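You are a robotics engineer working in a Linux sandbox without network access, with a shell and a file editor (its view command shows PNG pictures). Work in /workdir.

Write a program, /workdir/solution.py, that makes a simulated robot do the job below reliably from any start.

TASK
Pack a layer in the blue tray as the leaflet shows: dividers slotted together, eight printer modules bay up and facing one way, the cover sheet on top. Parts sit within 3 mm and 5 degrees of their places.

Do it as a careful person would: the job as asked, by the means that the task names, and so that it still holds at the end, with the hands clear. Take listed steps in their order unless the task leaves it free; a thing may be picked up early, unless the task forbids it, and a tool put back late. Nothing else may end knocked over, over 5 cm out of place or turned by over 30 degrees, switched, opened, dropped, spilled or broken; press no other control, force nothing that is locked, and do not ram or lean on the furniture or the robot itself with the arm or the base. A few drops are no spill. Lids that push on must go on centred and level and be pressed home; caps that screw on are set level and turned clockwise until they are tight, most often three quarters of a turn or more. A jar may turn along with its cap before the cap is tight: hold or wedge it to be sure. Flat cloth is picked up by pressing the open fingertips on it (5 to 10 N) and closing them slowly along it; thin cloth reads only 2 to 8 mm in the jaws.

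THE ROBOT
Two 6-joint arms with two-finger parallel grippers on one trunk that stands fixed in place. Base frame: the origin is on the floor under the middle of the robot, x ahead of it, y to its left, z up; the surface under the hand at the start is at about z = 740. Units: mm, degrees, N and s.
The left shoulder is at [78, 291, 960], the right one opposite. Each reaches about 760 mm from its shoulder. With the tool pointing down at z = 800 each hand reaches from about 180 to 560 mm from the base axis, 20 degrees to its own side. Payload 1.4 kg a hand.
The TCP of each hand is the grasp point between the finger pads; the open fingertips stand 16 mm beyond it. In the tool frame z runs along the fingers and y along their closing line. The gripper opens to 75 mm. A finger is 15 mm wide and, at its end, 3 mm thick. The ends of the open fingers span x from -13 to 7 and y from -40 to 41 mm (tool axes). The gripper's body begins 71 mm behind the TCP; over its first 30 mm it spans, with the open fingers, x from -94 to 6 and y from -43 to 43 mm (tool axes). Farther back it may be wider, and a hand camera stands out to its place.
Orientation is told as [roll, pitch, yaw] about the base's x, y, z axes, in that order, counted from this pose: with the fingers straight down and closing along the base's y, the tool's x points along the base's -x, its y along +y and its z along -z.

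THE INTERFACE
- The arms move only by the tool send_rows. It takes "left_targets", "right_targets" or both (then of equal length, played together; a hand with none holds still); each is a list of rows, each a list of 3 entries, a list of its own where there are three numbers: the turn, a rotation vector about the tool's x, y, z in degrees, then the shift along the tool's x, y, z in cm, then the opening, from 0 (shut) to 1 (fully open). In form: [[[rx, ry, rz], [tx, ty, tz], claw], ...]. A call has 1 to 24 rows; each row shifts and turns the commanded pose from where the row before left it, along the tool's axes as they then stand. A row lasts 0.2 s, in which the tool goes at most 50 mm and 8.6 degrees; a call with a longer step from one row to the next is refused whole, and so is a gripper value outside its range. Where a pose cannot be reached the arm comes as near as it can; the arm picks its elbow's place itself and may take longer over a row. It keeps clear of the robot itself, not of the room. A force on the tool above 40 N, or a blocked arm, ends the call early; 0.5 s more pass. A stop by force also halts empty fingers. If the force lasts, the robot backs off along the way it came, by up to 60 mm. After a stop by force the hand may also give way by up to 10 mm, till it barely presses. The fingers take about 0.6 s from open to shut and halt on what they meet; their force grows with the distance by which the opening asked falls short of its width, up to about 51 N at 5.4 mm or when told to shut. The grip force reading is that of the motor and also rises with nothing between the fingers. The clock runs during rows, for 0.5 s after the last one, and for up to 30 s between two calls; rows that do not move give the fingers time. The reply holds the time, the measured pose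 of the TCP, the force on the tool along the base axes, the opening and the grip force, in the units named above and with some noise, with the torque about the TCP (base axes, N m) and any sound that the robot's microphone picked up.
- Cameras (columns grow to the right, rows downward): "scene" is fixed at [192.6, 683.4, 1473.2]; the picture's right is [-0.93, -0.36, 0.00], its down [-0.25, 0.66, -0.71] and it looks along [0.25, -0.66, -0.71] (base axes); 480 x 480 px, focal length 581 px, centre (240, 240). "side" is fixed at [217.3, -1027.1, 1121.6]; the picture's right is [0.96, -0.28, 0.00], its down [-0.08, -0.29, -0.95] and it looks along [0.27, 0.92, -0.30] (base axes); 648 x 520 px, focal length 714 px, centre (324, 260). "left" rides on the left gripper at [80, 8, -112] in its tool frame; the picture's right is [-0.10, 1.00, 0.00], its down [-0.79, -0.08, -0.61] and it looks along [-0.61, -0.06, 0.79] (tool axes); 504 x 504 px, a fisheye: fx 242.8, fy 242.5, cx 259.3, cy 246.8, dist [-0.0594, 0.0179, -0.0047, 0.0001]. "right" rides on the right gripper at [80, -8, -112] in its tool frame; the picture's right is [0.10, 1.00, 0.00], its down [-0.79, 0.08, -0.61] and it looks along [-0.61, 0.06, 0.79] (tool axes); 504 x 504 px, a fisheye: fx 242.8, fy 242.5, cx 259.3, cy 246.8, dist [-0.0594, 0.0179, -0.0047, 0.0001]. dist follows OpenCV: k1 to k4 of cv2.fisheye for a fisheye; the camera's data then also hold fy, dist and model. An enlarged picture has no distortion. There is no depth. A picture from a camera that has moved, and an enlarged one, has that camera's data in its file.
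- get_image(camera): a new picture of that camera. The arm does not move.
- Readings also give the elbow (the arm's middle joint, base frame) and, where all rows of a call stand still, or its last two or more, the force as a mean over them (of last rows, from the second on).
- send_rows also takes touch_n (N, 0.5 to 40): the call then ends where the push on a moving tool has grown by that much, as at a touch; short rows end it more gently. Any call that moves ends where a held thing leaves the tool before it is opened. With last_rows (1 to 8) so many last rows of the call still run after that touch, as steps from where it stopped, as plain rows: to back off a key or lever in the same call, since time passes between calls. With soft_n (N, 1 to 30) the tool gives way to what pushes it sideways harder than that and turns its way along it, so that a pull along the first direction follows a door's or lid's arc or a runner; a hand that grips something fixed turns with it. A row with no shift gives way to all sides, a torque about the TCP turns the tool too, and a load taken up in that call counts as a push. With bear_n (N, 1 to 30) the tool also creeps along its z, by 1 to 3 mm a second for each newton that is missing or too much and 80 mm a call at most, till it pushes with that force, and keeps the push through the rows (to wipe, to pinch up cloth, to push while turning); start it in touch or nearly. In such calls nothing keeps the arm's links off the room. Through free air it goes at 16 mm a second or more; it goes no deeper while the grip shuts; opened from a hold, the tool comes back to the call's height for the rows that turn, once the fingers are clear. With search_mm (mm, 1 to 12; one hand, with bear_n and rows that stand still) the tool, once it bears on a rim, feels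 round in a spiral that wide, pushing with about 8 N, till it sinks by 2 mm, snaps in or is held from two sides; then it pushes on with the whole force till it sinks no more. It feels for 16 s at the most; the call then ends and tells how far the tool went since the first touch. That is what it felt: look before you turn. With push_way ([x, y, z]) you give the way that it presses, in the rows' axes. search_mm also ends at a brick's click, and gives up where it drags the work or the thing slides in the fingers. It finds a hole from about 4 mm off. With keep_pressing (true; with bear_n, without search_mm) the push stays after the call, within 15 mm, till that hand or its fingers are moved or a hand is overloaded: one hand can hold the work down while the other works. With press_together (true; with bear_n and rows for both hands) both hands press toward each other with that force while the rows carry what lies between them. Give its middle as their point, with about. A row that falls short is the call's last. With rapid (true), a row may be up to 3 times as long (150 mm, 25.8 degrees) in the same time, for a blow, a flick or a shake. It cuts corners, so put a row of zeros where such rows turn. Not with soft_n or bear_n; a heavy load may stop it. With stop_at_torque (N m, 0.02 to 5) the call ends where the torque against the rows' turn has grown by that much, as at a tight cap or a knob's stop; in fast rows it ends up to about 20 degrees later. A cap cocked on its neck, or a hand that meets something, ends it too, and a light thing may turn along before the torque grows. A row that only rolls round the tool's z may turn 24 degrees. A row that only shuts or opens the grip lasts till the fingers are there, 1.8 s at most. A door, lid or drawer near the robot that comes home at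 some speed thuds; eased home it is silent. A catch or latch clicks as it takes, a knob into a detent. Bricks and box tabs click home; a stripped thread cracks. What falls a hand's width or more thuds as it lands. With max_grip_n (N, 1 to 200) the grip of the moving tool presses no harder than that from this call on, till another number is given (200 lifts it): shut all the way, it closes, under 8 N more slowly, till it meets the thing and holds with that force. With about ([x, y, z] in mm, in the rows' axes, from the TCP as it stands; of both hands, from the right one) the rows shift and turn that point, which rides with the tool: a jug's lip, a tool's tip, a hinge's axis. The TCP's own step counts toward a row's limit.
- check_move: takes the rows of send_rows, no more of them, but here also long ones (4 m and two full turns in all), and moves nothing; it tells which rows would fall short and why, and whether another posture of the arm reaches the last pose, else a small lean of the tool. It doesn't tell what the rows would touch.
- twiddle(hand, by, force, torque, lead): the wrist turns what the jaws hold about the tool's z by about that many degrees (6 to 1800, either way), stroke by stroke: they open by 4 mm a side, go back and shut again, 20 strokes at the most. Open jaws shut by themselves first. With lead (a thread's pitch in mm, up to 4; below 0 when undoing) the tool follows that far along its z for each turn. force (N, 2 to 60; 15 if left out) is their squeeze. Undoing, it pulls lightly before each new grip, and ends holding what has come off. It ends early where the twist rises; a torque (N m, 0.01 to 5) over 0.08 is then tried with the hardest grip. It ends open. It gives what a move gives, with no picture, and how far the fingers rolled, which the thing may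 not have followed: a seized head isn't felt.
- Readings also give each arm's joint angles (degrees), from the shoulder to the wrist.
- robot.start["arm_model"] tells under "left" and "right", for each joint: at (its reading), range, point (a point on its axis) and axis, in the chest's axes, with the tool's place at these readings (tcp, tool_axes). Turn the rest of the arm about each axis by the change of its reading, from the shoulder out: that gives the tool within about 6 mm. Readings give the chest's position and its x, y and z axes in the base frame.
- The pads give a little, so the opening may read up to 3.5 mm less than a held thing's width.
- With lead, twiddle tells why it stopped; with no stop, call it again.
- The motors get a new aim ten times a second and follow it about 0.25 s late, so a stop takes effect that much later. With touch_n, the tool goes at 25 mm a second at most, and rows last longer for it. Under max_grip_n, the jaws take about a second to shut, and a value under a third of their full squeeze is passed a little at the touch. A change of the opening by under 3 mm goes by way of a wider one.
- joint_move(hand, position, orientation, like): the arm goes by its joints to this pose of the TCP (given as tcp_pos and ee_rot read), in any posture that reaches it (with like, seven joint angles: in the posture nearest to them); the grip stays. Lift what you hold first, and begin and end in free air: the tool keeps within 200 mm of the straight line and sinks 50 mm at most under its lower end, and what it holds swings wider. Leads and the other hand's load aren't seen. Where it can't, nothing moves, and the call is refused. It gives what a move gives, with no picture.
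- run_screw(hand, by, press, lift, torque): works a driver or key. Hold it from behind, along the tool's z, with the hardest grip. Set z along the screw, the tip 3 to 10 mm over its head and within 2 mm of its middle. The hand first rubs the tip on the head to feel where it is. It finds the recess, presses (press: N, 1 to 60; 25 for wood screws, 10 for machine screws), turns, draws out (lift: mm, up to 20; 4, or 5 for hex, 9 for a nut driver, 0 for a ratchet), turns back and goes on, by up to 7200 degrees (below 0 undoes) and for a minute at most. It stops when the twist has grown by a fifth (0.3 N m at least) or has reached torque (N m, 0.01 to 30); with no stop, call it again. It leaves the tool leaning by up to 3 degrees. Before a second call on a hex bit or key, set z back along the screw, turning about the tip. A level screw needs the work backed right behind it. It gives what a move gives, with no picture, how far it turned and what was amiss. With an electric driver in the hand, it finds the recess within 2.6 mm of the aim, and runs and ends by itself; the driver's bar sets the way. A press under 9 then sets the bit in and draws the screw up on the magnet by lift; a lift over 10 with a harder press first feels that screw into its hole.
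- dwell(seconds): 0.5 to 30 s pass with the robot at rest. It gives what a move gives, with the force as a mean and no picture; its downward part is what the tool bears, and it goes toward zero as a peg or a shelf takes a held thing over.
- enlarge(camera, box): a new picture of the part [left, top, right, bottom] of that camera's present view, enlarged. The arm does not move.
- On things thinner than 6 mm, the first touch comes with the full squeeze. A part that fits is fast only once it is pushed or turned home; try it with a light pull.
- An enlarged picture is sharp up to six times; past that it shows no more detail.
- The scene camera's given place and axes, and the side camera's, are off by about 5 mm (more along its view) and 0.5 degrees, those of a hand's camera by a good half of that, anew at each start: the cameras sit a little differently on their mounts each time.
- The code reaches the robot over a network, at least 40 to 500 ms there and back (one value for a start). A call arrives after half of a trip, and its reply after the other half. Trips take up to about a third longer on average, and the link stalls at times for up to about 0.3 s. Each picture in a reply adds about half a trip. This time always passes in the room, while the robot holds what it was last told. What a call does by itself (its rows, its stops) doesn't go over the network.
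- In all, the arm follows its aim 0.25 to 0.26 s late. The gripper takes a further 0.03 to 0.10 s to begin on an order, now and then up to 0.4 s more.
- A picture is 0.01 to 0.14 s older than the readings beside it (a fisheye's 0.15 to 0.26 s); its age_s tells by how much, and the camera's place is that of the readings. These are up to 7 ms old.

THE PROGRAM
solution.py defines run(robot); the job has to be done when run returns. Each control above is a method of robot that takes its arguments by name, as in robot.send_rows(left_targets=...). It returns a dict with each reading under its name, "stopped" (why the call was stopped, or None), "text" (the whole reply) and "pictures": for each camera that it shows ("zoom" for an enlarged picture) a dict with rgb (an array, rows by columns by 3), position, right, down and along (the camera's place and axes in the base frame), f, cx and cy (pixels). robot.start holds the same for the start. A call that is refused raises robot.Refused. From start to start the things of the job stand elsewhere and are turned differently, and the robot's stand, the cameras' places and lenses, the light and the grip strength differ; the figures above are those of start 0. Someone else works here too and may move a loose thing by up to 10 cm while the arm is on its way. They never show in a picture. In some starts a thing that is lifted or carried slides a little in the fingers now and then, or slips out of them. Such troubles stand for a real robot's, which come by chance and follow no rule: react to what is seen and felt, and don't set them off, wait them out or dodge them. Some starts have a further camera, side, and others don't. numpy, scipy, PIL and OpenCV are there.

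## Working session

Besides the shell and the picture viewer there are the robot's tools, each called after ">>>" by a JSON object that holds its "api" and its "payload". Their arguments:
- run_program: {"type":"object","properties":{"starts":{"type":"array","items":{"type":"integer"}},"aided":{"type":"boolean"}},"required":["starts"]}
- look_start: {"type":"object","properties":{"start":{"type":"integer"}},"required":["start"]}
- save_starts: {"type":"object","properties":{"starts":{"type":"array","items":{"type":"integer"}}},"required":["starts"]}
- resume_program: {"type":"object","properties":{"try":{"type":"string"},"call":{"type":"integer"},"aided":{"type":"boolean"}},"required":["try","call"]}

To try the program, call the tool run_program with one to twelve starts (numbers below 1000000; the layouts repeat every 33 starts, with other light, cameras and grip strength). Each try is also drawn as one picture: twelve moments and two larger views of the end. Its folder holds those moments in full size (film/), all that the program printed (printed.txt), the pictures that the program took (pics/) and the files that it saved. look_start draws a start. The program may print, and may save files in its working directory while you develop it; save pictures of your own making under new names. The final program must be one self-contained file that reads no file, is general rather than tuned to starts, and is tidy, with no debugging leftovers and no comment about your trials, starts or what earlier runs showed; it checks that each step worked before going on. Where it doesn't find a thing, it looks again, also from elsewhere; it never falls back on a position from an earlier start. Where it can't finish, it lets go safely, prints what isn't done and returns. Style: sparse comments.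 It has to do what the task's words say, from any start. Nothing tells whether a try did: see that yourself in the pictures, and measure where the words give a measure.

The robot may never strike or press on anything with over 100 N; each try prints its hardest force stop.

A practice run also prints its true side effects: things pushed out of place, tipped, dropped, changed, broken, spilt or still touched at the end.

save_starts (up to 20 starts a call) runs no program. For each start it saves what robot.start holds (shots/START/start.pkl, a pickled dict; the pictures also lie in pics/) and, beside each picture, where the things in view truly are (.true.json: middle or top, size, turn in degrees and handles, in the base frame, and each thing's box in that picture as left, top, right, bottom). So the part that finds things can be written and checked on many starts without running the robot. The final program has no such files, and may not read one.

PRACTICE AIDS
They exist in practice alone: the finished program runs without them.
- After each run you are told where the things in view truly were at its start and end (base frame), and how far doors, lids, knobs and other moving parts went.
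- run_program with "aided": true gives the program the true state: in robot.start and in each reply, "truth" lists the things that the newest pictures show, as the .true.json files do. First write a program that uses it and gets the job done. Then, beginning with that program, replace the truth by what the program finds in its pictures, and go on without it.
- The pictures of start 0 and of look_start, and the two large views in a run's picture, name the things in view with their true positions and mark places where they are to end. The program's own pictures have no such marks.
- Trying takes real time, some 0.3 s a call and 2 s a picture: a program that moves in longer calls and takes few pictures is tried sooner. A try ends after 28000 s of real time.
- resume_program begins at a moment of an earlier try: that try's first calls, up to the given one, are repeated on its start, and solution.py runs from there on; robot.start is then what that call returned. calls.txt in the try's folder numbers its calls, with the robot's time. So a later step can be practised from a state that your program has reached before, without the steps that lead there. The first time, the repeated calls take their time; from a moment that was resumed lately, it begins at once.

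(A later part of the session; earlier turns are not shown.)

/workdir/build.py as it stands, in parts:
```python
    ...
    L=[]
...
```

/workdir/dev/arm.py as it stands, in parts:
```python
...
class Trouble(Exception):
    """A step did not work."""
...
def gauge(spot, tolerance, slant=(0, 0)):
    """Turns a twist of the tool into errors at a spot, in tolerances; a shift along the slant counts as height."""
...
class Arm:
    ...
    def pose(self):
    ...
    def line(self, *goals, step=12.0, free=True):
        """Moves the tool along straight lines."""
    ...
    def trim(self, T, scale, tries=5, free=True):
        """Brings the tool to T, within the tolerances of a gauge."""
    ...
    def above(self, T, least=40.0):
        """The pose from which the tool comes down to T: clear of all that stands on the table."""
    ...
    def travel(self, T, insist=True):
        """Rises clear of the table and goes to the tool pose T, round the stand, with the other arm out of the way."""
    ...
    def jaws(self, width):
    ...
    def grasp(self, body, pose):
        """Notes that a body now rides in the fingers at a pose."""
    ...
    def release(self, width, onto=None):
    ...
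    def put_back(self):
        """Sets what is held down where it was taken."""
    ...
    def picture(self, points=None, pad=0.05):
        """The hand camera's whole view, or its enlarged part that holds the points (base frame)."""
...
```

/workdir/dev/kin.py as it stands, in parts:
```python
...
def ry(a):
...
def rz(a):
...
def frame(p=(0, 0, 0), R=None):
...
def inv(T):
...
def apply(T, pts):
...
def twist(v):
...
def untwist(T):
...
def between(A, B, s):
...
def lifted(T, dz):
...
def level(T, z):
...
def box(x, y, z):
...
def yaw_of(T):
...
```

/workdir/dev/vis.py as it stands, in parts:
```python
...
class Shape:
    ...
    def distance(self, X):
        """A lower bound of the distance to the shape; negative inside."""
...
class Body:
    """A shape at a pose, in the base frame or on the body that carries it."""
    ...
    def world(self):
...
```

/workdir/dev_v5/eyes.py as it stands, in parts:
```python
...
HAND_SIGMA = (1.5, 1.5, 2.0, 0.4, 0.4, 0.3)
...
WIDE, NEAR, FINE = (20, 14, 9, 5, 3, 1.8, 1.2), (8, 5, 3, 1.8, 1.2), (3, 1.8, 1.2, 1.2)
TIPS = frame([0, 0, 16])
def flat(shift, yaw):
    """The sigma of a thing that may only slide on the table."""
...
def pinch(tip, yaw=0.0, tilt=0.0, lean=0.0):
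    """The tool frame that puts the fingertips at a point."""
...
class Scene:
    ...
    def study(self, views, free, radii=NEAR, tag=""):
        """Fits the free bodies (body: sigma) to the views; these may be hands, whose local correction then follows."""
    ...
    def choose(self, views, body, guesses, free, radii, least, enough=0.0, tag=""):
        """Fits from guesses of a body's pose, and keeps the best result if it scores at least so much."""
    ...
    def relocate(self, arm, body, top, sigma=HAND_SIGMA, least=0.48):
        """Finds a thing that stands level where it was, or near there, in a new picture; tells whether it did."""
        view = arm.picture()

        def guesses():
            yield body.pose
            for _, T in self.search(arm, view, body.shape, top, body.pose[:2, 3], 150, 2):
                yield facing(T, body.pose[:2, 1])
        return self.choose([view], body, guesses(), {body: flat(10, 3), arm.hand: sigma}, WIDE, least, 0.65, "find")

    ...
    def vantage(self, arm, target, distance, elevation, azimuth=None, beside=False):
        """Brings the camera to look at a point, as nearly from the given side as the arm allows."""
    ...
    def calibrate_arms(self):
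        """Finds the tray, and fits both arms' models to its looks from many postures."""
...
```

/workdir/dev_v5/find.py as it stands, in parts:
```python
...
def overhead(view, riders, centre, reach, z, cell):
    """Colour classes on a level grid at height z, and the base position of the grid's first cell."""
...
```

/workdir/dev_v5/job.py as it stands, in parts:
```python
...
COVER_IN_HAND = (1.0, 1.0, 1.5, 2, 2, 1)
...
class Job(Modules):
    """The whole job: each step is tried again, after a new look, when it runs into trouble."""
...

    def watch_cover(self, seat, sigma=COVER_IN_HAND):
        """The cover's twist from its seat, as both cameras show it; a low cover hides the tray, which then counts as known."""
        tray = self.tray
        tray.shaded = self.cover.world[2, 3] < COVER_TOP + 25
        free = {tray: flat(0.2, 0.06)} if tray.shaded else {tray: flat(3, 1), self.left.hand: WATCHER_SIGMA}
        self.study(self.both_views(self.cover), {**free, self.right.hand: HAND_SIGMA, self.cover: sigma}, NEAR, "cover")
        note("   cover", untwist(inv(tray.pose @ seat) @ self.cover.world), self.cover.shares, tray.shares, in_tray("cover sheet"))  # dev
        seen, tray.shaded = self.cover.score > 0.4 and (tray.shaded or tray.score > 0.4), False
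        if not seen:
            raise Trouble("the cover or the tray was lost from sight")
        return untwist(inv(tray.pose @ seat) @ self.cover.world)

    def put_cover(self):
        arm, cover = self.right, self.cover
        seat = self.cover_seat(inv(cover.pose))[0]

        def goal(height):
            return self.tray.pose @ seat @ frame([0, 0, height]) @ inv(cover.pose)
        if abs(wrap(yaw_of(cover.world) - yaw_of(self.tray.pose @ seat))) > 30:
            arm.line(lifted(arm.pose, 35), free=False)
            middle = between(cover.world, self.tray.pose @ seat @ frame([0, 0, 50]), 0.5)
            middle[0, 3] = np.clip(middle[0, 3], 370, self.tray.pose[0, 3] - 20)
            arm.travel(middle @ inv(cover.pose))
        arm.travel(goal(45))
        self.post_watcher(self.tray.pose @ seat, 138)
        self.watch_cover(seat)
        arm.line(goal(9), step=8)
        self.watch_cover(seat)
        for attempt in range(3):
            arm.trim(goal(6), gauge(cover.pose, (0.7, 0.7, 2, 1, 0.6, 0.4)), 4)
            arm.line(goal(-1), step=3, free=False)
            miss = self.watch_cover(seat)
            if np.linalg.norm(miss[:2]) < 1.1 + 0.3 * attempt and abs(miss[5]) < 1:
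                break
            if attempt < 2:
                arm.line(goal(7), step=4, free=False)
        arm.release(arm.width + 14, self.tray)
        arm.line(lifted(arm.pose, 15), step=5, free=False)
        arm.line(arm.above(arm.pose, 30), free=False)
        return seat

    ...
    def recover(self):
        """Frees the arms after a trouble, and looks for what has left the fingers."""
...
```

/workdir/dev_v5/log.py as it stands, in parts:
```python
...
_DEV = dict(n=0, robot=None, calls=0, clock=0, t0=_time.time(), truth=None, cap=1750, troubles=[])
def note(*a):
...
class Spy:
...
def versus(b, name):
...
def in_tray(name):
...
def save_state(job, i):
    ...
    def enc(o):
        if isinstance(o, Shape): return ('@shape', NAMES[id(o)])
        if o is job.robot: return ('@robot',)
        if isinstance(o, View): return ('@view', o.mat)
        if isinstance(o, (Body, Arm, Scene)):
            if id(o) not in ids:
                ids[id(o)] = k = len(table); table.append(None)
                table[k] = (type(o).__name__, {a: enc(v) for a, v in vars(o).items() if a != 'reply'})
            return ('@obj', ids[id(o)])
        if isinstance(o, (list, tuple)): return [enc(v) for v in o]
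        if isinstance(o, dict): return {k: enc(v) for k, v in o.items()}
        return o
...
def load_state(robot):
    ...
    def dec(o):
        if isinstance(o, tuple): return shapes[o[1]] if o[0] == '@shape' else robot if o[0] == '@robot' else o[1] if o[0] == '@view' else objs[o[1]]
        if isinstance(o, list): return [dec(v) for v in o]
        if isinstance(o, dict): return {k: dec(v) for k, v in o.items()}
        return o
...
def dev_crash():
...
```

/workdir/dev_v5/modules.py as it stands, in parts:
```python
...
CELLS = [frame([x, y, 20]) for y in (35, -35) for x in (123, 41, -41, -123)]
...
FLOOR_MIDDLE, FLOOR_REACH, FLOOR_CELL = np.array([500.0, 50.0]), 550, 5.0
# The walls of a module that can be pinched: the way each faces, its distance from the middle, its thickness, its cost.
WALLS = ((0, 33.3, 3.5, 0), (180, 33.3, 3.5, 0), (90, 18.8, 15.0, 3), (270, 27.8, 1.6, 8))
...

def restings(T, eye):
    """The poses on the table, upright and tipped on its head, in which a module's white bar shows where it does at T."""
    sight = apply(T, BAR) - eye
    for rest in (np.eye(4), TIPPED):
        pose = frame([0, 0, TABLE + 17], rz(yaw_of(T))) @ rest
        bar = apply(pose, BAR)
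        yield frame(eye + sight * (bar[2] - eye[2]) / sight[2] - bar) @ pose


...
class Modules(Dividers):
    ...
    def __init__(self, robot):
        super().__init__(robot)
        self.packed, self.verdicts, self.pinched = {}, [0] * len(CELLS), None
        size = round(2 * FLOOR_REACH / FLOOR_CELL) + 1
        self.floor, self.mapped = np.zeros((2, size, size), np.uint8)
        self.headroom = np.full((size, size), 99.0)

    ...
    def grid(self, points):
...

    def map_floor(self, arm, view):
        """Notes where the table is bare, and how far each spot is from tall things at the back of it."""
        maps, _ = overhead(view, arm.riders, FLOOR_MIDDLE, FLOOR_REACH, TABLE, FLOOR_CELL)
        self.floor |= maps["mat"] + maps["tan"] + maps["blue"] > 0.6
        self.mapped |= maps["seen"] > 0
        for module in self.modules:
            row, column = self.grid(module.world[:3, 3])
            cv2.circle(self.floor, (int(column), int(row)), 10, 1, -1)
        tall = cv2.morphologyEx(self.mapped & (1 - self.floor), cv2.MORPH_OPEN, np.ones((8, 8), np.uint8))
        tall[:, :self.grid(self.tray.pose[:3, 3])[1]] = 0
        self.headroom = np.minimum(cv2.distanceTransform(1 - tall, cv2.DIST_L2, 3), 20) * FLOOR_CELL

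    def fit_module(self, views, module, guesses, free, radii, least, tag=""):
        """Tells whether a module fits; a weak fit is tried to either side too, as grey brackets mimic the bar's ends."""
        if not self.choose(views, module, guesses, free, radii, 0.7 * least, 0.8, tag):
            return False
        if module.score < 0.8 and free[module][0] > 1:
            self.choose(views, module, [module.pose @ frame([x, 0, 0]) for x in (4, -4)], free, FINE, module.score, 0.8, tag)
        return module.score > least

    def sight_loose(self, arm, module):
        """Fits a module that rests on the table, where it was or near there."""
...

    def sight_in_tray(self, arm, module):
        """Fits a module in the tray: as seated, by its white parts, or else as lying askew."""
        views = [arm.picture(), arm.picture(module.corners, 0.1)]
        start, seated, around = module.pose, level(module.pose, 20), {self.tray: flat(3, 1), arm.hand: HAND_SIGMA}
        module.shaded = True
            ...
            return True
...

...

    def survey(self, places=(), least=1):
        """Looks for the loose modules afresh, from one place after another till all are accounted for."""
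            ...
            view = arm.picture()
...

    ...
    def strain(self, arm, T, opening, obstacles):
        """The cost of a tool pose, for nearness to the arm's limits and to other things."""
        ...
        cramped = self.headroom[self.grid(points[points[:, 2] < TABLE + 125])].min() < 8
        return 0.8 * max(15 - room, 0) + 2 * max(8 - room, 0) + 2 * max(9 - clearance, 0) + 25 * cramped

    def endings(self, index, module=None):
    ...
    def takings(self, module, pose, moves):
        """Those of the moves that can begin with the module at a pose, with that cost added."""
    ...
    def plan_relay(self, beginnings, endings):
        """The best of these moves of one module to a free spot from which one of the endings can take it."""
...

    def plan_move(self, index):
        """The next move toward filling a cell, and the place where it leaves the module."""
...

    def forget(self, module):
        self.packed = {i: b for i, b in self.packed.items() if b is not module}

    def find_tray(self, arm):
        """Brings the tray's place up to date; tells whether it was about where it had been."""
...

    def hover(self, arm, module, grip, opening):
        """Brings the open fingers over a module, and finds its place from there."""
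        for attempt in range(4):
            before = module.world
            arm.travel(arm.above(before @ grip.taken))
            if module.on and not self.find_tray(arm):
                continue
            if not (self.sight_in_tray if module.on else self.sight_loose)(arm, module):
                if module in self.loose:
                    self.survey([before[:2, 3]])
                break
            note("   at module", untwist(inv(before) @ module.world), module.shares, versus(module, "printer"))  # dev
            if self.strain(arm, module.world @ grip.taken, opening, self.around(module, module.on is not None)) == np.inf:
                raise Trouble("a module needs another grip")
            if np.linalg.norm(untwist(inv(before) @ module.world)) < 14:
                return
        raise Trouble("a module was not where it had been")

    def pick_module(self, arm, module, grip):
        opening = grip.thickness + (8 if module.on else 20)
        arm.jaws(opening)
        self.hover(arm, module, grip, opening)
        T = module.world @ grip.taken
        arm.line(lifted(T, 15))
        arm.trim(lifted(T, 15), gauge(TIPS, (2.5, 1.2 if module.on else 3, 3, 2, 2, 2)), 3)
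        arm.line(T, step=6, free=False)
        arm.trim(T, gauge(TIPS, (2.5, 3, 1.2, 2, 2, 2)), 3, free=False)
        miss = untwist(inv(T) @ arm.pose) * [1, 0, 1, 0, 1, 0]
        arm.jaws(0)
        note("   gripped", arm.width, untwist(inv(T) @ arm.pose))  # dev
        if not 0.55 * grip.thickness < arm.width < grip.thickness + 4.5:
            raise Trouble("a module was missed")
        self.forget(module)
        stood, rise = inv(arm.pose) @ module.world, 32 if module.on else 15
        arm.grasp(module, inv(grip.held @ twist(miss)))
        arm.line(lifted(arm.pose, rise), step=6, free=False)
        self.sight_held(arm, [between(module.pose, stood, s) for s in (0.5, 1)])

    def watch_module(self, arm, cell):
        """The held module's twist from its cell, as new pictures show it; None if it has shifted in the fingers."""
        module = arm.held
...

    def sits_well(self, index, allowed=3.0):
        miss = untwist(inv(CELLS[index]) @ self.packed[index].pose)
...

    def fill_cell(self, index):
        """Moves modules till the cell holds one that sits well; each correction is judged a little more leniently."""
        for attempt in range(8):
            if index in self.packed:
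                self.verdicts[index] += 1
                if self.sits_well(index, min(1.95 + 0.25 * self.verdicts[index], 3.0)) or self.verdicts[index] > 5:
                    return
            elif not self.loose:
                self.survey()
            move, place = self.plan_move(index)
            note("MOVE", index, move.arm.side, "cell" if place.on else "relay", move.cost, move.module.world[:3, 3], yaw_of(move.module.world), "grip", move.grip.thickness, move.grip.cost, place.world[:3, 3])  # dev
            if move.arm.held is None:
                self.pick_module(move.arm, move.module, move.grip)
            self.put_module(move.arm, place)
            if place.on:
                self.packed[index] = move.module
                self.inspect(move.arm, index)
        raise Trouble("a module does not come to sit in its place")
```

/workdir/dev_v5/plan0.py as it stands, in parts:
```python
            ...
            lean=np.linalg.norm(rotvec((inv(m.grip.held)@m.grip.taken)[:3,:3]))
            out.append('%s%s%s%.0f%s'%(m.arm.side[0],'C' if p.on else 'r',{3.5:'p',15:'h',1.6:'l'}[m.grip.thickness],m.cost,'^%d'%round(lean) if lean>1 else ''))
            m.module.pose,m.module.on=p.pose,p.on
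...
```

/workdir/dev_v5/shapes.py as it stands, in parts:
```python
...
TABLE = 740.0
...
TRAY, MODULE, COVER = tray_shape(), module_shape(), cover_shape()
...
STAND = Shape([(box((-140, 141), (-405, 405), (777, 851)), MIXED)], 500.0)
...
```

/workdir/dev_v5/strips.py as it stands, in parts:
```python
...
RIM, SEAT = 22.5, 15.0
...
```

View /workdir/m.png

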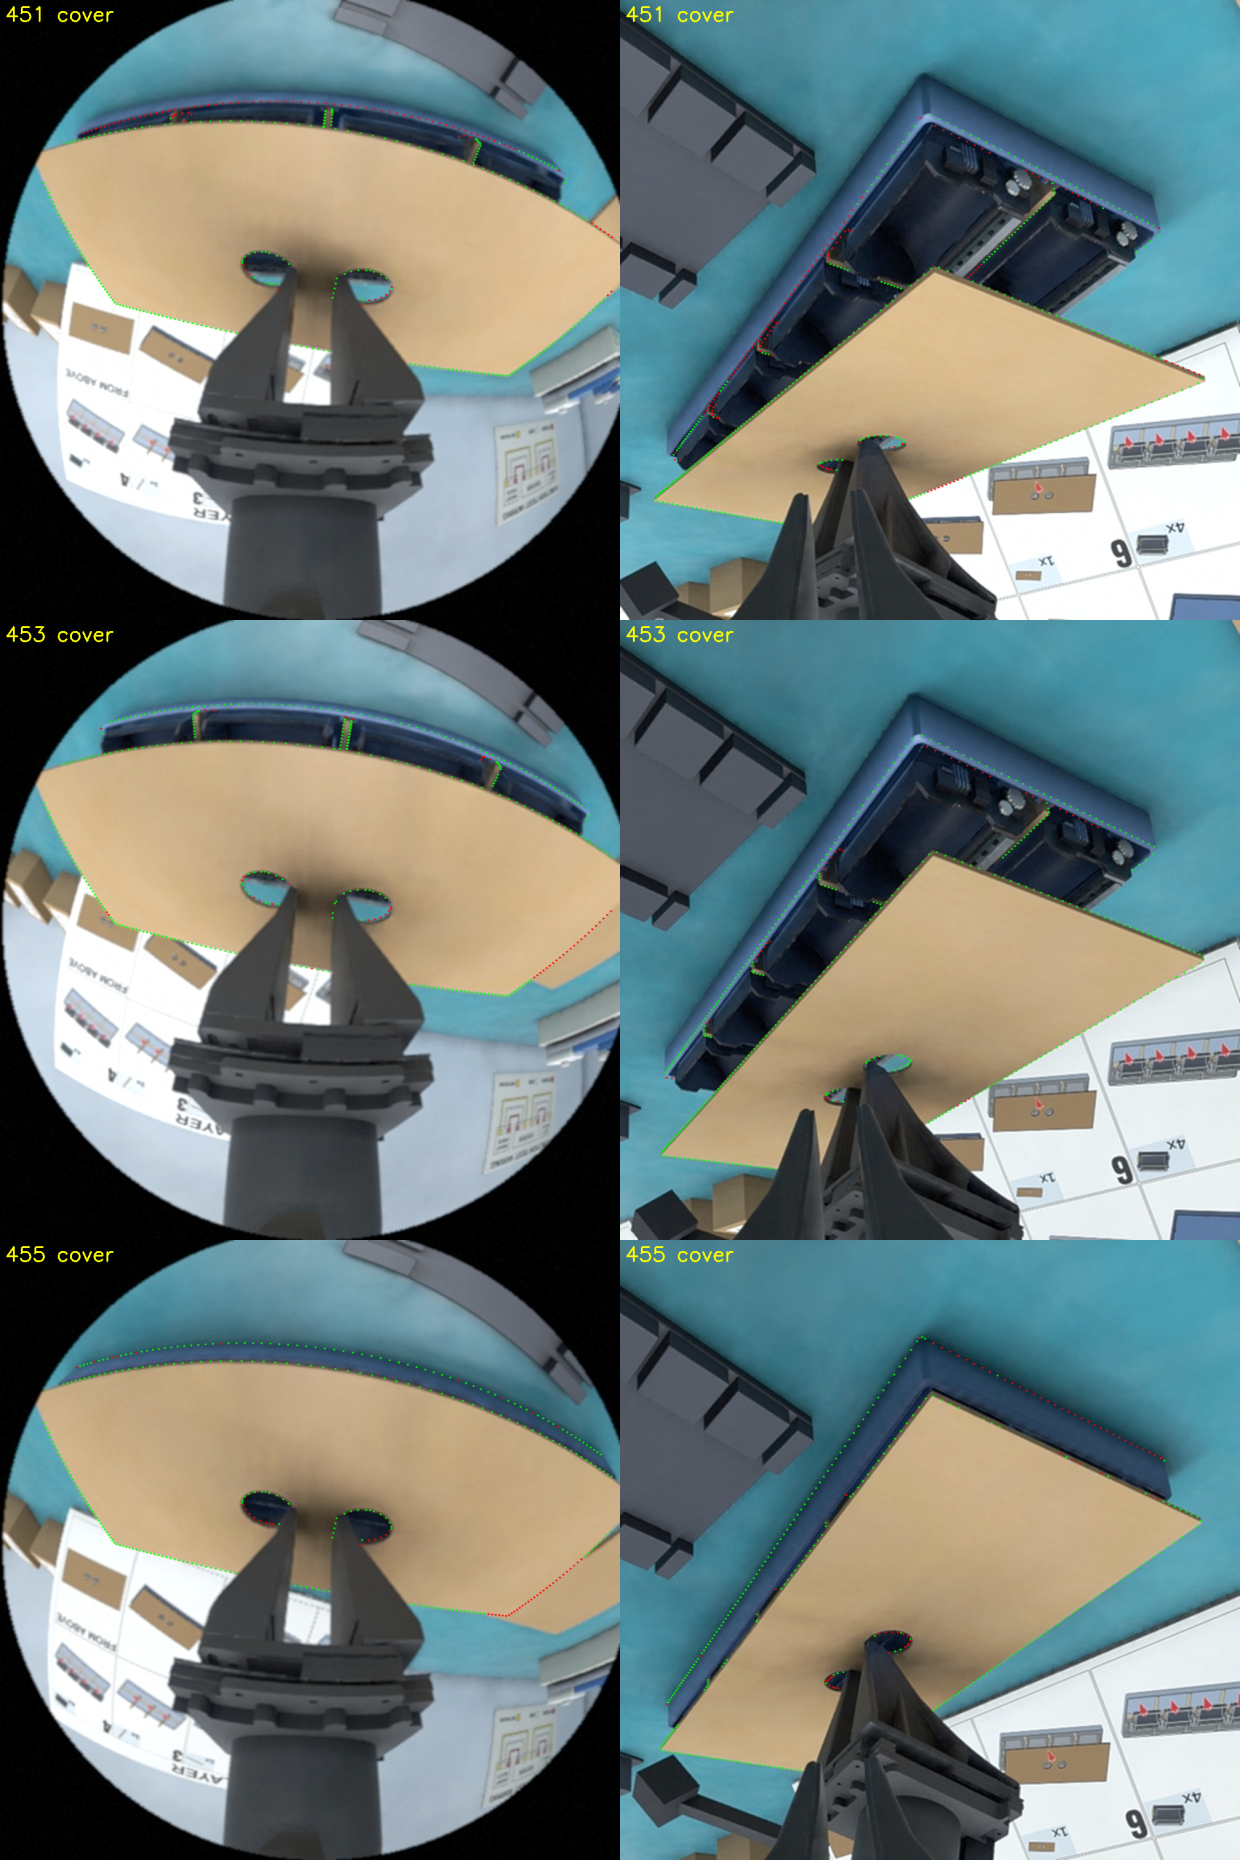

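```bash
cd /workdir; cat > dev/ed.py <<'E'
def sub(path,a,b):
    path='/workdir/dev/'+path;s=open(path).read();assert s.count(a)==1,(path,a,s.count(a));open(path,'w').write(s.replace(a,b))
def cut(path,a,z,b):
    """replaces from a up to (not including) z"""
    path='/workdir/dev/'+path;s=open(path).read();assert s.count(a)==1,(path,a,s.count(a));i=s.index(a);j=s.index(z,i+1) if z else len(s);open(path,'w').write(s[:i]+b+s[j:])
E
python - <<'E'
import sys;sys.path.insert(0,'dev')
from ed import *
M='modules.py'
sub('eyes.py','WIDE, least, 0.65, "find")','WIDE, least, 0.72, "find")')
cut(M,'# The walls of a module','def restings','''FINGERTIPS = box((-7, 5.3), (-3, 3), (16,))
PATIENT = (12, 8, 5, 5, 3, 3, 1.8, 1.2)

Wall = collections.namedtuple("Wall", "angle distance thickness depth near cost")
Grip = collections.namedtuple("Grip", "held taken thickness cost")
Move = collections.namedtuple("Move", "cost arm module grip")
# A module's side plates, head and lip: the way each faces, how low it is pinched for a cell, how far off its middle at most.
WALLS = (Wall(0, 33.3, 3.5, 7, 5, 0), Wall(180, 33.3, 3.5, 7, 5, 0), Wall(90, 18.8, 15, 6.5, 15, 3), Wall(270, 27.8, 1.6, 5, 15, 8))


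def wall_grip(wall, heading, tilt, height, along, lean=0, skew=0):
    """A pinch of a wall, as held and as taken: taken at a lean or askew, the module swings into line."""
    along = -8.5 * math.cos(math.radians(wall.angle)) + heading * along
    rise = 5.5 * abs(math.sin(math.radians(tilt)))
    tip = frame(R=rz(wall.angle)) @ frame([wall.distance, along, height + rise])
    low = max(height - lean / 14, (wall.thickness / 2 + 13) * math.sin(math.radians(lean)) - 12.5)
    slant = frame([0, 0, low - height + rise * (math.cos(math.radians(lean)) - 1)], rz(skew) @ ry(lean))
    tool = pinch([0, 0, 0], 90 * heading, tilt)
    cost = wall.cost + 0.1 * abs(tilt - 10) + 0.5 * max(tilt - 38, 0) + lean * (0.4 + wall.thickness / 25) + 0.3 * abs(skew)
    return Grip(tip @ tool, tip @ slant @ tool, wall.thickness, cost)


PINCHES = list(itertools.product(WALLS, (1, -1), (-15, 0, 10, 20, 30, 38, 44, 49)))
CELL_GRIPS = [wall_grip(wall, heading, tilt, wall.depth, 0.2 * tilt - 4.3) for wall, heading, tilt in PINCHES]
RELAY_GRIPS = [wall_grip(wall, heading, tilt, 1.5, 0.2 * tilt - 4.3) for wall, heading, tilt in PINCHES]
FAR_GRIPS = [wall_grip(wall, heading, tilt, 1.5, -wall.near, lean, skew) for wall, heading, tilt in PINCHES if tilt > 0
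             for lean in (0, 15, 24, 31, 38, 44, 50) for skew in (0, 15, -15, 30, -30)]


''')
sub(M,'self.packed, self.verdicts, self.pinched = {}, [0] * len(CELLS), None','self.packed, self.measured, self.verdicts = {}, set(), [0] * len(CELLS)\n        self.pinched, self.snags = None, []')
cut(M,'    def map_floor','    def fit_module','''    def map_floor(self, arm, view):
        """Notes where the table is bare, and how far each spot is from large things that the job does not know."""
        maps, _ = overhead(view, arm.riders, FLOOR_MIDDLE, FLOOR_REACH, TABLE, FLOOR_CELL)
        self.floor |= maps["mat"] + maps["tan"] > 0.6
        self.mapped |= maps["seen"] > 0
        for body in self.modules + [self.tray]:
            rows, columns = self.grid(apply(body.world, body.shape.bounds + 10 * np.sign(body.shape.bounds)))
            cv2.fillConvexPoly(self.floor, cv2.convexHull(np.c_[columns, rows].astype(np.int32)), 1)
        tall = cv2.morphologyEx(self.mapped & (1 - self.floor), cv2.MORPH_OPEN, np.ones((8, 8), np.uint8))
        for corner in (self.tray.pose[:2, 3] + [0, 220], np.array([STAND.bounds[-1, 0] + 40, 1000])):
            row, column = self.grid(corner)
            tall[:row + 1, :column] = 0
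        self.headroom = np.minimum(cv2.distanceTransform(1 - tall, cv2.DIST_L2, 3), 20) * FLOOR_CELL

''')
cut(M,'    def sight_in_tray','    def survey','''    def sight_in_tray(self, arm, module, askew=True):
        """Fits a module in the tray: as seated, by its white parts, or else as lying askew."""
        views = [arm.picture(), arm.picture(module.corners, 0.1)]
        start, seated, around = module.pose, level(module.pose, 20), {self.tray: flat(3, 1), arm.hand: HAND_SIGMA}
        module.shaded = True
        if self.fit_module(views, module, [seated], {module: (3, 3, 0.3, 0.5, 0.5, 4), **around}, NEAR[1:], 0.62, "packed"):
            return True
        module.shaded, module.pose = False, start
        leans = [seated @ twist([0, 0, 8, a, b, 0]) for a, b in ((18, 0), (-18, 0), (0, 16), (0, -16))]
        free = {module: (6, 6, 6, 9, 9, 9), **around}
        if askew and self.fit_module(views, module, [start] + leans, free, PATIENT, 0.65, "askew"):
            return True
        module.shaded, module.pose = True, start
        return False

    def sight_held(self, arm, least=0.7, others=()):
        """Finds how the module sits between the pads, where it can slide and swing; tells whether it shows there."""
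        module = arm.held
        view, start, across = arm.picture(module.corners, 0.12), module.pose, np.abs(module.pose[1, :3])
        slides = [TIPS @ twist([x, 0, z, 0, swing, 0]) @ inv(TIPS) @ start
                  for x, z, swing in ((0, 4, 0), (0, 0, 16), (0, 0, -16), (4, 0, 0), (-4, 0, 0), (9, 0, 0), (-9, 0, 0))]
        module.shaded, between_pads = False, np.r_[4 - 3.5 * across, 3 + 4 * across]
        self.study([view], {module: between_pads}, NEAR, "held")
        if module.score < 0.4:
            module.pose = start
        for guesses, sigma, radii in ((slides, between_pads, NEAR), ([start, *others], (5, 5, 5, 9, 9, 9), PATIENT)):
            if module.score < 0.68:
                self.choose([view], module, guesses, {module: sigma}, radii, max(module.score + 0.12, least), 0.8, "slid")
        note("   held", apply(inv(module.pose), TIPS[:3, 3]), untwist(inv(start) @ module.pose), module.shares)  # dev
        self.pinched = module.pose
        return module.score > 0.5 and MODULE.distance(apply(inv(module.pose), [[0, 0, 13]]))[0] < 5

''')
sub(M,'''        return 0.8 * max(15 - room, 0) + 2 * max(8 - room, 0) + 2 * max(9 - clearance, 0) + 25 * cramped
''','''        snagged = sum(np.linalg.norm(untwist(snag @ T)) < 20 for snag in self.snags)
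        return 0.8 * max(15 - room, 0) + 2 * max(8 - room, 0) + 2 * max(9 - clearance, 0) + 25 * (cramped + snagged)
''')
cut(M,'    def plan_move','    def forget','''    def beginnings(self, modules, grips):
        """For each module that these grips can take, its best moves."""
        options = [Move(grip.cost, arm, None, grip) for arm in self.arms for grip in grips]
        return sorted(filter(None, (self.takings(b, b.world, options)[:24] for b in modules)), key=lambda moves: moves[0].cost)

    def plan_move(self, index):
        """The next move toward filling a cell, and the place where it leaves the module."""
        cell, misplaced = Body(None, CELLS[index], self.tray), self.packed.get(index)
        endings = self.endings(index, misplaced)
        if not endings:
            raise Trouble("a cell is out of reach")
        for arm in self.arms:
            if arm.held:
                move = Move(0, arm, arm.held, Grip(inv(arm.held.pose), None, arm.width, 0))
                if self.strain(arm, cell.world @ move.grip.held, arm.width + 5, self.around(arm.held, True)) < np.inf:
                    return move, cell
                _, move, place = self.plan_relay([move], endings[:10])
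                if move:
                    return move, Body(None, place)
                arm.put_back()
        modules = [misplaced] if misplaced else [b for b in self.loose if b.on] or self.loose
        direct = sorted((m for b in modules for m in self.takings(b, b.world, endings)[:1]), key=lambda m: m.cost)
        best = (direct[0].cost - 15, direct[0], cell) if direct else (np.inf, None, None)
        if best[0] < endings[0].cost + 10:
            return best[1:]
        for grips in (RELAY_GRIPS, FAR_GRIPS):
            for moves in self.beginnings(modules, grips):
                cost, move, place = self.plan_relay(moves, endings[:10])
                if move:
                    best = min(best, (cost, move, Body(None, place)), key=lambda option: option[0])
                    break
            if best[1] and best[1].cost < 35:
                break
        if best[1] is None:
            raise Trouble("no module can be brought to its cell")
        return best[1:]

''')
cut(M,'    def hover','    def sits_well','''    def hover(self, arm, module, grip, opening):
        """Brings the open fingers over a module, and finds its place from there."""
        for attempt in range(4):
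            before = module.world
            arm.travel(arm.above(before @ grip.taken))
            if module.on:
                if not self.find_tray(arm):
                    continue
            elif not self.sight_loose(arm, module):
                self.survey([before[:2, 3]])
                break
            note("   at module", untwist(inv(before) @ module.world), module.shares, versus(module, "printer"))  # dev
            if self.strain(arm, module.world @ grip.taken, opening, self.around(module, module.on is not None)) == np.inf:
                raise Trouble("a module needs another grip")
            if np.linalg.norm(untwist(inv(before) @ module.world)) < 14:
                return
        raise Trouble("a module was not where it had been")

    def pick_module(self, arm, module, grip):
        opening, aslant = grip.thickness + (8 if module.on else 20), not np.allclose(grip.held, grip.taken)
        arm.jaws(opening)
        self.hover(arm, module, grip, opening)
        T = module.world @ grip.taken
        self.snags.append(inv(T))
        self.measured.discard(module)
        arm.line(lifted(T, 15))
        arm.trim(lifted(T, 15), gauge(TIPS, (2.5, 1.2 if module.on else 3, 3, 2, 2, 2)), 3)
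        arm.line(T, step=6, free=False)
        arm.trim(T, gauge(TIPS, (2.5, 3, 1.2, 2, 2, 2)), 3, free=False)
        miss = untwist(inv(T) @ arm.pose) * [1, 0, 1, 0, 1, 0]
        if apply(arm.pose, TIPS[:3, 3])[2] > apply(T, TIPS[:3, 3])[2] + (8 if aslant else 5):
            raise Trouble("the fingers do not get down to a module")
        arm.jaws(0)
        note("   gripped", arm.width, untwist(inv(T) @ arm.pose))  # dev
        if not (0.9 < arm.width < opening - 3 if aslant else 0.55 * grip.thickness < arm.width < grip.thickness + 4.5):
            raise Trouble("a module was missed")
        self.forget(module)
        stood, rise = inv(arm.pose) @ module.world, 32 if module.on else 15
        arm.grasp(module, inv(grip.held @ twist(miss)))
        arm.line(lifted(arm.pose, rise), step=6, free=False)
        if not self.sight_held(arm, 0.55, [between(module.pose, stood, s) for s in (0.33, 0.66, 1) if aslant]):
            arm.put_back()
            raise Trouble("a module does not sit in the fingers as it should")
        self.snags.pop()

    def watch_module(self, arm, cell):
        """The held module's twist from its cell, as new pictures show it."""
        module = arm.held
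        views = [arm.picture(), arm.picture(module.corners, 0.1)]
        module.pose, module.shaded = self.pinched, module.world[2, 3] < TABLE + 36
        self.study(views, {module: (1, 1, 1, 2, 2, 2), self.tray: flat(3, 1), arm.hand: HAND_SIGMA}, NEAR[1:], "watch")
        note("   watch", untwist(inv(cell.world) @ module.world), "in hand", untwist(inv(self.pinched) @ module.pose), module.shares, self.tray.shares)  # dev
        if self.tray.score < 0.45:
            raise Trouble("the tray was lost from sight")
        return untwist(inv(cell.world) @ module.world)

    def put_module(self, arm, place):
        module = arm.held

        def goal(height):
            return place.world @ frame([0, 0, height]) @ inv(module.pose)
        for attempt in range(3):
            arm.travel(arm.above(goal(0)))
            if not place.on or self.find_tray(arm):
                break
        self.sight_held(arm)
        if place.on:
            self.lower_into_cell(arm, place, goal)
        else:
            arm.line(goal(12))
            arm.line(goal(-1), step=5, free=False)
        arm.release(arm.width + (6 if place.on else 12), place.on)
        arm.line(lifted(arm.pose, 14), step=5, free=False)
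        arm.line(arm.above(arm.pose, 25), free=False)

    def lower_into_cell(self, arm, cell, goal):
        """Lowers the module till it all but stands; the fingertips stay above the dividers, which they would push off."""
        module = arm.held

        def tips(T):
            return apply(inv(self.tray.pose) @ T, FINGERTIPS)[:, 2].min() - (SEAT + 11)
        for attempt in range(3):
            arm.line(goal(28), step=8, free=not attempt)
            if attempt:
                self.sight_held(arm)
                self.watch_module(arm, cell)
            arm.trim(goal(28), gauge(module.pose, (1.2, 1.2, 3, 1.2, 1.2, 1.2)), 3)
            height = max(2.4 - tips(goal(0)), 1.5)
            arm.line(goal(height + 1), step=6, free=False)
            for trial in range(5):
                miss = self.watch_module(arm, cell)
                if miss[2] > height + 8:
                    break
                note("   tips", tips(arm.pose), height)  # dev
                centred = np.linalg.norm(miss[:2]) < 1.2 + 0.2 * trial and np.abs(miss[3:]).max() < 2.5 + 0.3 * trial
                if centred and tips(arm.pose) > 1 and miss[2] < height + 2.2 or trial == 4 and miss[2] < height + 4:
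                    return
                arm.trim(goal(height), gauge(module.pose, (0.7, 0.7, 1.0, 1.3, 1.3, 1.3)), 3, free=False)
        raise Trouble("a module does not go into its cell")

    def inspect(self, arm, index):
        """Measures a packed module; one that does not show well keeps its place, unless its cell is bare."""
        module = self.packed[index]
        before = module.pose  # dev
        X = apply(inv(arm.camera.world), module.world[:3, 3])
        reach, drop = np.linalg.norm(X), arm.camera.world[2, 3] - module.world[2, 3]
        in_view = reach < 320 and X[2] > 0.7 * reach and drop > 0.6 * reach
        self.measured.add(module)
        if not (in_view and self.sight_in_tray(arm, module, askew=False)):
            self.vantage(arm, module.world[:3, 3], 230, 65)
            self.find_tray(arm)
            if not self.sight_in_tray(arm, module):
                maps, _ = overhead(arm.lens, arm.riders, module.world[:2, 3], 12, TABLE + 26, 3.0)
                note("   unseen", (maps["blue"] + maps["tan"]).mean())  # dev
                if (maps["blue"] + maps["tan"]).mean() > 0.5:
                    self.forget(module)
                    self.survey([module.world[:2, 3]])
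        note("   packed", index, untwist(inv(CELLS[index]) @ module.pose), "moved", untwist(inv(before) @ module.pose)[:2], module.shares, in_tray("printer"))  # dev

''')
cut(M,'    def fill_cell',None,'''    def fill_cell(self, index):
        """Moves modules till the cell holds one that sits well; each correction is judged a little more leniently."""
        arm = self.right
        for attempt in range(8):
            if index in self.packed and self.packed[index] not in self.measured:
                self.inspect(arm, index)
            if index in self.packed:
                self.verdicts[index] += 1
                if self.sits_well(index, min(1.95 + 0.25 * self.verdicts[index], 3.0)) or self.verdicts[index] > 5:
                    return
            elif not self.loose:
                self.survey()
            move, place = self.plan_move(index)
            arm = move.arm
            note("MOVE", index, arm.side, "cell" if place.on else "relay", move.cost, move.module.world[:3, 3], yaw_of(move.module.world), "grip", move.grip.thickness, move.grip.cost, place.world[:3, 3])  # dev
            if arm.held is None:
                self.pick_module(arm, move.module, move.grip)
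            self.put_module(arm, place)
            if place.on:
                self.packed[index] = move.module
        raise Trouble("a module does not come to sit in its place")
''')
J='job.py'
sub(J,'def watch_cover(self, seat, sigma=COVER_IN_HAND):','def watch_cover(self, seat, sigma=COVER_IN_HAND, radii=NEAR):')
sub(J,'self.cover: sigma}, NEAR, "cover")','self.cover: sigma}, radii, "cover")')
sub(J,'''138)
        self.watch_cover(seat)''','''138)
        self.watch_cover(seat, (2, 2, 2, 5, 5, 2), WIDE)''')
sub('log.py','''        if isinstance(o, (list, tuple)): return''','''        if isinstance(o, set): return ('@set', [enc(v) for v in o])
        if isinstance(o, (list, tuple)): return''')
sub('log.py','''        if isinstance(o, tuple): return shapes''','''        if isinstance(o, tuple) and o[0] == '@set': return {dec(v) for v in o[1]}
        if isinstance(o, tuple): return shapes''')
sub('plan0.py',"'^%d'%round(lean) if lean>1","'^%d'%round(lean) if lean>1")
E
sed -n '/def check_cells/,/def recover/p' dev/job.py; (python dev/plan0.py 15 19 27 30 6 17 > /tmp/a.txt & python dev/plan0.py 13 10 3 12 0 29 > /tmp/b.txt; wait); cat /tmp/a.txt /tmp/b.txt
```

```text
    def check_cells(self):
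        """Looks at every packed module once more, and puts right those that were disturbed."""
        arm = self.right
        for x in (82, -82):
            self.vantage(arm, apply(self.tray.pose, [x, 0, 20]), 230, 70)
            self.find_tray(arm)
            for index in [i for i in self.packed if CELLS[i][0, 3] * x > 0]:
                self.inspect(arm, index)
        for index in range(len(CELLS)):
            self.fill_cell(index)

    def recover(self):
15 pull 5 25/0 37/0 37/0 36/0 rCp2 rCp2 rCp2 rCp2 rCp3 lrp2 rCp0 lrp18 rCp0 rrp54^50 rCp1 14s
19 pull 0 39/0 41/0 40/0 41/0 rCp1 rCh6 rCh5 rCh6 lrp0 rCp0 lrp5 rCp0 rCh13 lrp37^34 rCp0 15s
27 pull 0 38/0 39/0 40/0 38/0 rCp0 rCp1 rCp1 rCp4 rCp2 rCl8 lrp3 rCp0 lrp37^38 rCp0 12s
30 pull 0 29/0 36/0 37/0 34/0 rCp12 rCl15 lCp11 lCp3 lrp0 rCp0 lCp17 lCp10 lrp26^31 lCp1 8s
6 pull 5 26/0 37/0 36/0 36/0 rCp2 rCp2 rCp3 rCl21 rCl11 lrp0 rCp0 rrp8 rCp0 lrp26^31 rCp0 12s
17 pull 30 21/0 37/0 36/0 37/0 rCp2 rCp2 rCp13 rCp17 lrp0 rCp0 lrp0 rCp0 lrp2 rCp0 lrp31^38 rCp0 14s
13 pull 0 39/0 40/0 42/0 38/0 rCp2 lCp12 lCp4 lCp2 lCl22 lrp0 rCp0 rrl18^15 rCp0 lrl29 lCp0 15s
10 pull 0 25/0 32/0 35/0 27/0 rCp9 lrp0 rCp3 lCp19 lCp10 rCl10 lCp11 lrh8 lCp4 lrh23 lCp3 8s
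3 pull 36 19/0 36/0 36/0 34/0 rCp2 lrp0 rCp2 lCp10 lCp3 lrp0 rCp0 lCl23 lCh18 lrp17 lCp1 8s
12 pull 0 38/0 40/0 40/0 37/0 rCp0 rCp0 rCp1 rCp3 rCp6 lrp0 rCp0 lrp2 rCp0 lrp20^24 rCp1 15s
0 pull 0 39/0 41/0 41/0 39/0 rCp2 rCl8 lCp3 lCp1 lrp0 rCp0 lCh19 lrp1 rCp0 lrp18^15 rCp0 11s
29 pull 0 37/0 39/0 39/0 39/0 rCp1 rCp6 lCp13 lCp3 rCp3 rCh10 lrp3 rCp0 lrl10 rCp0 10s
```

```bash
cd /workdir; cat > dev/x12.py <<'E'
def run(robot):
    robot = Spy(robot)
    job = Job(robot); _DEV['cap'] = 520
    rng = np.random.default_rng(int(robot.start['left_tcp_pos'][0] * 10))
    meta = [(wall.angle, heading, tilt, lean, skew) for wall, heading, tilt in PINCHES if tilt > 0 for lean in (0, 15, 24, 31, 38, 44, 50) for skew in (0, 15, -15, 30, -30)]
    def what(g): return next((m for m, f in zip(meta, FAR_GRIPS) if f is g), 'plain')
    def attempt(move, place):
        arm, m, res = move.arm, move.module, 'ok'
        note('SCOOP', arm.side, what(move.grip), m.world[:3, 3], yaw_of(m.world))
        w = held = None
        try:
            job.pick_module(arm, m, move.grip)
            w, held = arm.width, (untwist(move.grip.held @ m.pose).round(0), round(m.score, 2))
            job.put_module(arm, place)
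            job.vantage(arm, m.world[:3, 3], 260, 60)
            before = m.world; seen = job.sight_loose(arm, m); res = 'ok %s %.0f' % (seen, np.linalg.norm((m.world - before)[:3, 3]))
        except Trouble as t:
            res = 'FAIL %s w%.1f' % (t, arm.width); note('TROUBLE', res)
            job.recover()
            if arm.held: arm.put_back()
            job.vantage(arm, m.world[:3, 3], 260, 60); job.sight_loose(arm, m)
        print(arm.side[0], what(move.grip), w, held, res)
        return res.startswith('ok')
    try:
        job.calibrate_arms(); job.survey((), 3)
        far = max(job.modules, key=lambda b: np.linalg.norm(b.pose[:2, 3] - [60, 300]))
        others = [b for b in job.modules if b is not far]
        save_state(job, 2)
        for k in range(3):
            groups = job.beginnings([far], RELAY_GRIPS) or job.beginnings([far], FAR_GRIPS)
            if not groups: print('no grip'); break
            cost, move, place = job.plan_relay(groups[0], job.endings(7)[:10])
            if move is None: print('no spot'); break
            if attempt(move, Body(None, place)): break
        for m in sorted(others, key=lambda b: -np.linalg.norm(b.pose[:2, 3] - [60, 300])):
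            lean = rng.choice([31, 38, 44, 50])
            grips = [g for g, t in zip(FAR_GRIPS, meta) if t[3] == lean and t[2] >= 20 and abs(t[4]) < 20]
            moves = job.takings(m, m.world, [Move(rng.uniform(0, 10) + 8 * (g.thickness > 10), a, None, g) for a in job.arms for g in grips])
            place = level(m.world, TABLE + 16.5)
            moves = [v for v in moves[:30] if job.strain(v.arm, place @ v.grip.held, 15, job.around(m, False)) < 20]
            if moves: attempt(moves[0], Body(None, place))
    except Exception: dev_crash()
E
python build.py extra=x12 && timeout 500 python -u dev/mock.py 15 0 2>&1 | tail; tail -5 runs/mock_start15/log.txt | cut -c1-200
```

```text
l (180, 1, 49, 44, -30) 15.75 (array([-15.,  16., -13.,  11.,  43.,  28.]), 0.78) FAIL a place is out of the left arm's reach w15.8
l (180, 1, 49, 44, -30) None None FAIL a module needs another grip w23.5
l (0, -1, 49, 44, 0) 11.5 (array([ 13.,  -0., -17.,  -0., -44.,   0.]), 0.85) ok True 1
r (0, 1, 30, 44, -15) 11.75 (array([ 11.,  -9., -21.,  -6., -44.,  14.]), 0.92) ok True 2
l (0, -1, 44, 50, 15) 13.25 (array([ 16.,   8., -19.,   7., -50., -14.]), 0.82) ok True 1
r (270, 1, 38, 38, 15) 5.25 (array([  7., -14., -11., -38.,  -5., -14.]), 0.85) ok True 2
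r (0, 1, 20, 44, 0) 8.75 (array([ 13.,   1., -19.,   0., -44.,  -0.]), 0.94) ok True 2
l (270, 1, 20, 38, 15) 3.75 (array([  7., -13., -12., -38.,  -5., -14.]), 0.93) ok True 1
l (180, -1, 30, 50, 15) 11.75 (array([-14.,  -9., -24.,  -7.,  50., -14.]), 0.91) ok True 2
time 331.5999999999935
      MODULE [0.92 0.91 0.99]/130 moved [-0.03 -0.05  0.02 -0.01  0.03 -0.06] sd [0.44 0.64 0.18 0.25 0.17 0.55]
[234 318]    held [-31.36 -13.24   3.24] [-0.03 -0.05  0.02 -0.01  0.03 -0.06] [0.92 0.91 0.99]
[240 328] vantage left 260 60 143.12
[242 332] look 221 module 
      MODULE [0.99 0.99 0.98]/204 moved [ 1.94 -0.27  0.37  0.09 -0.08  0.11] sd [0.07 0.2  0.3  0.59 0.31 0.15]
```

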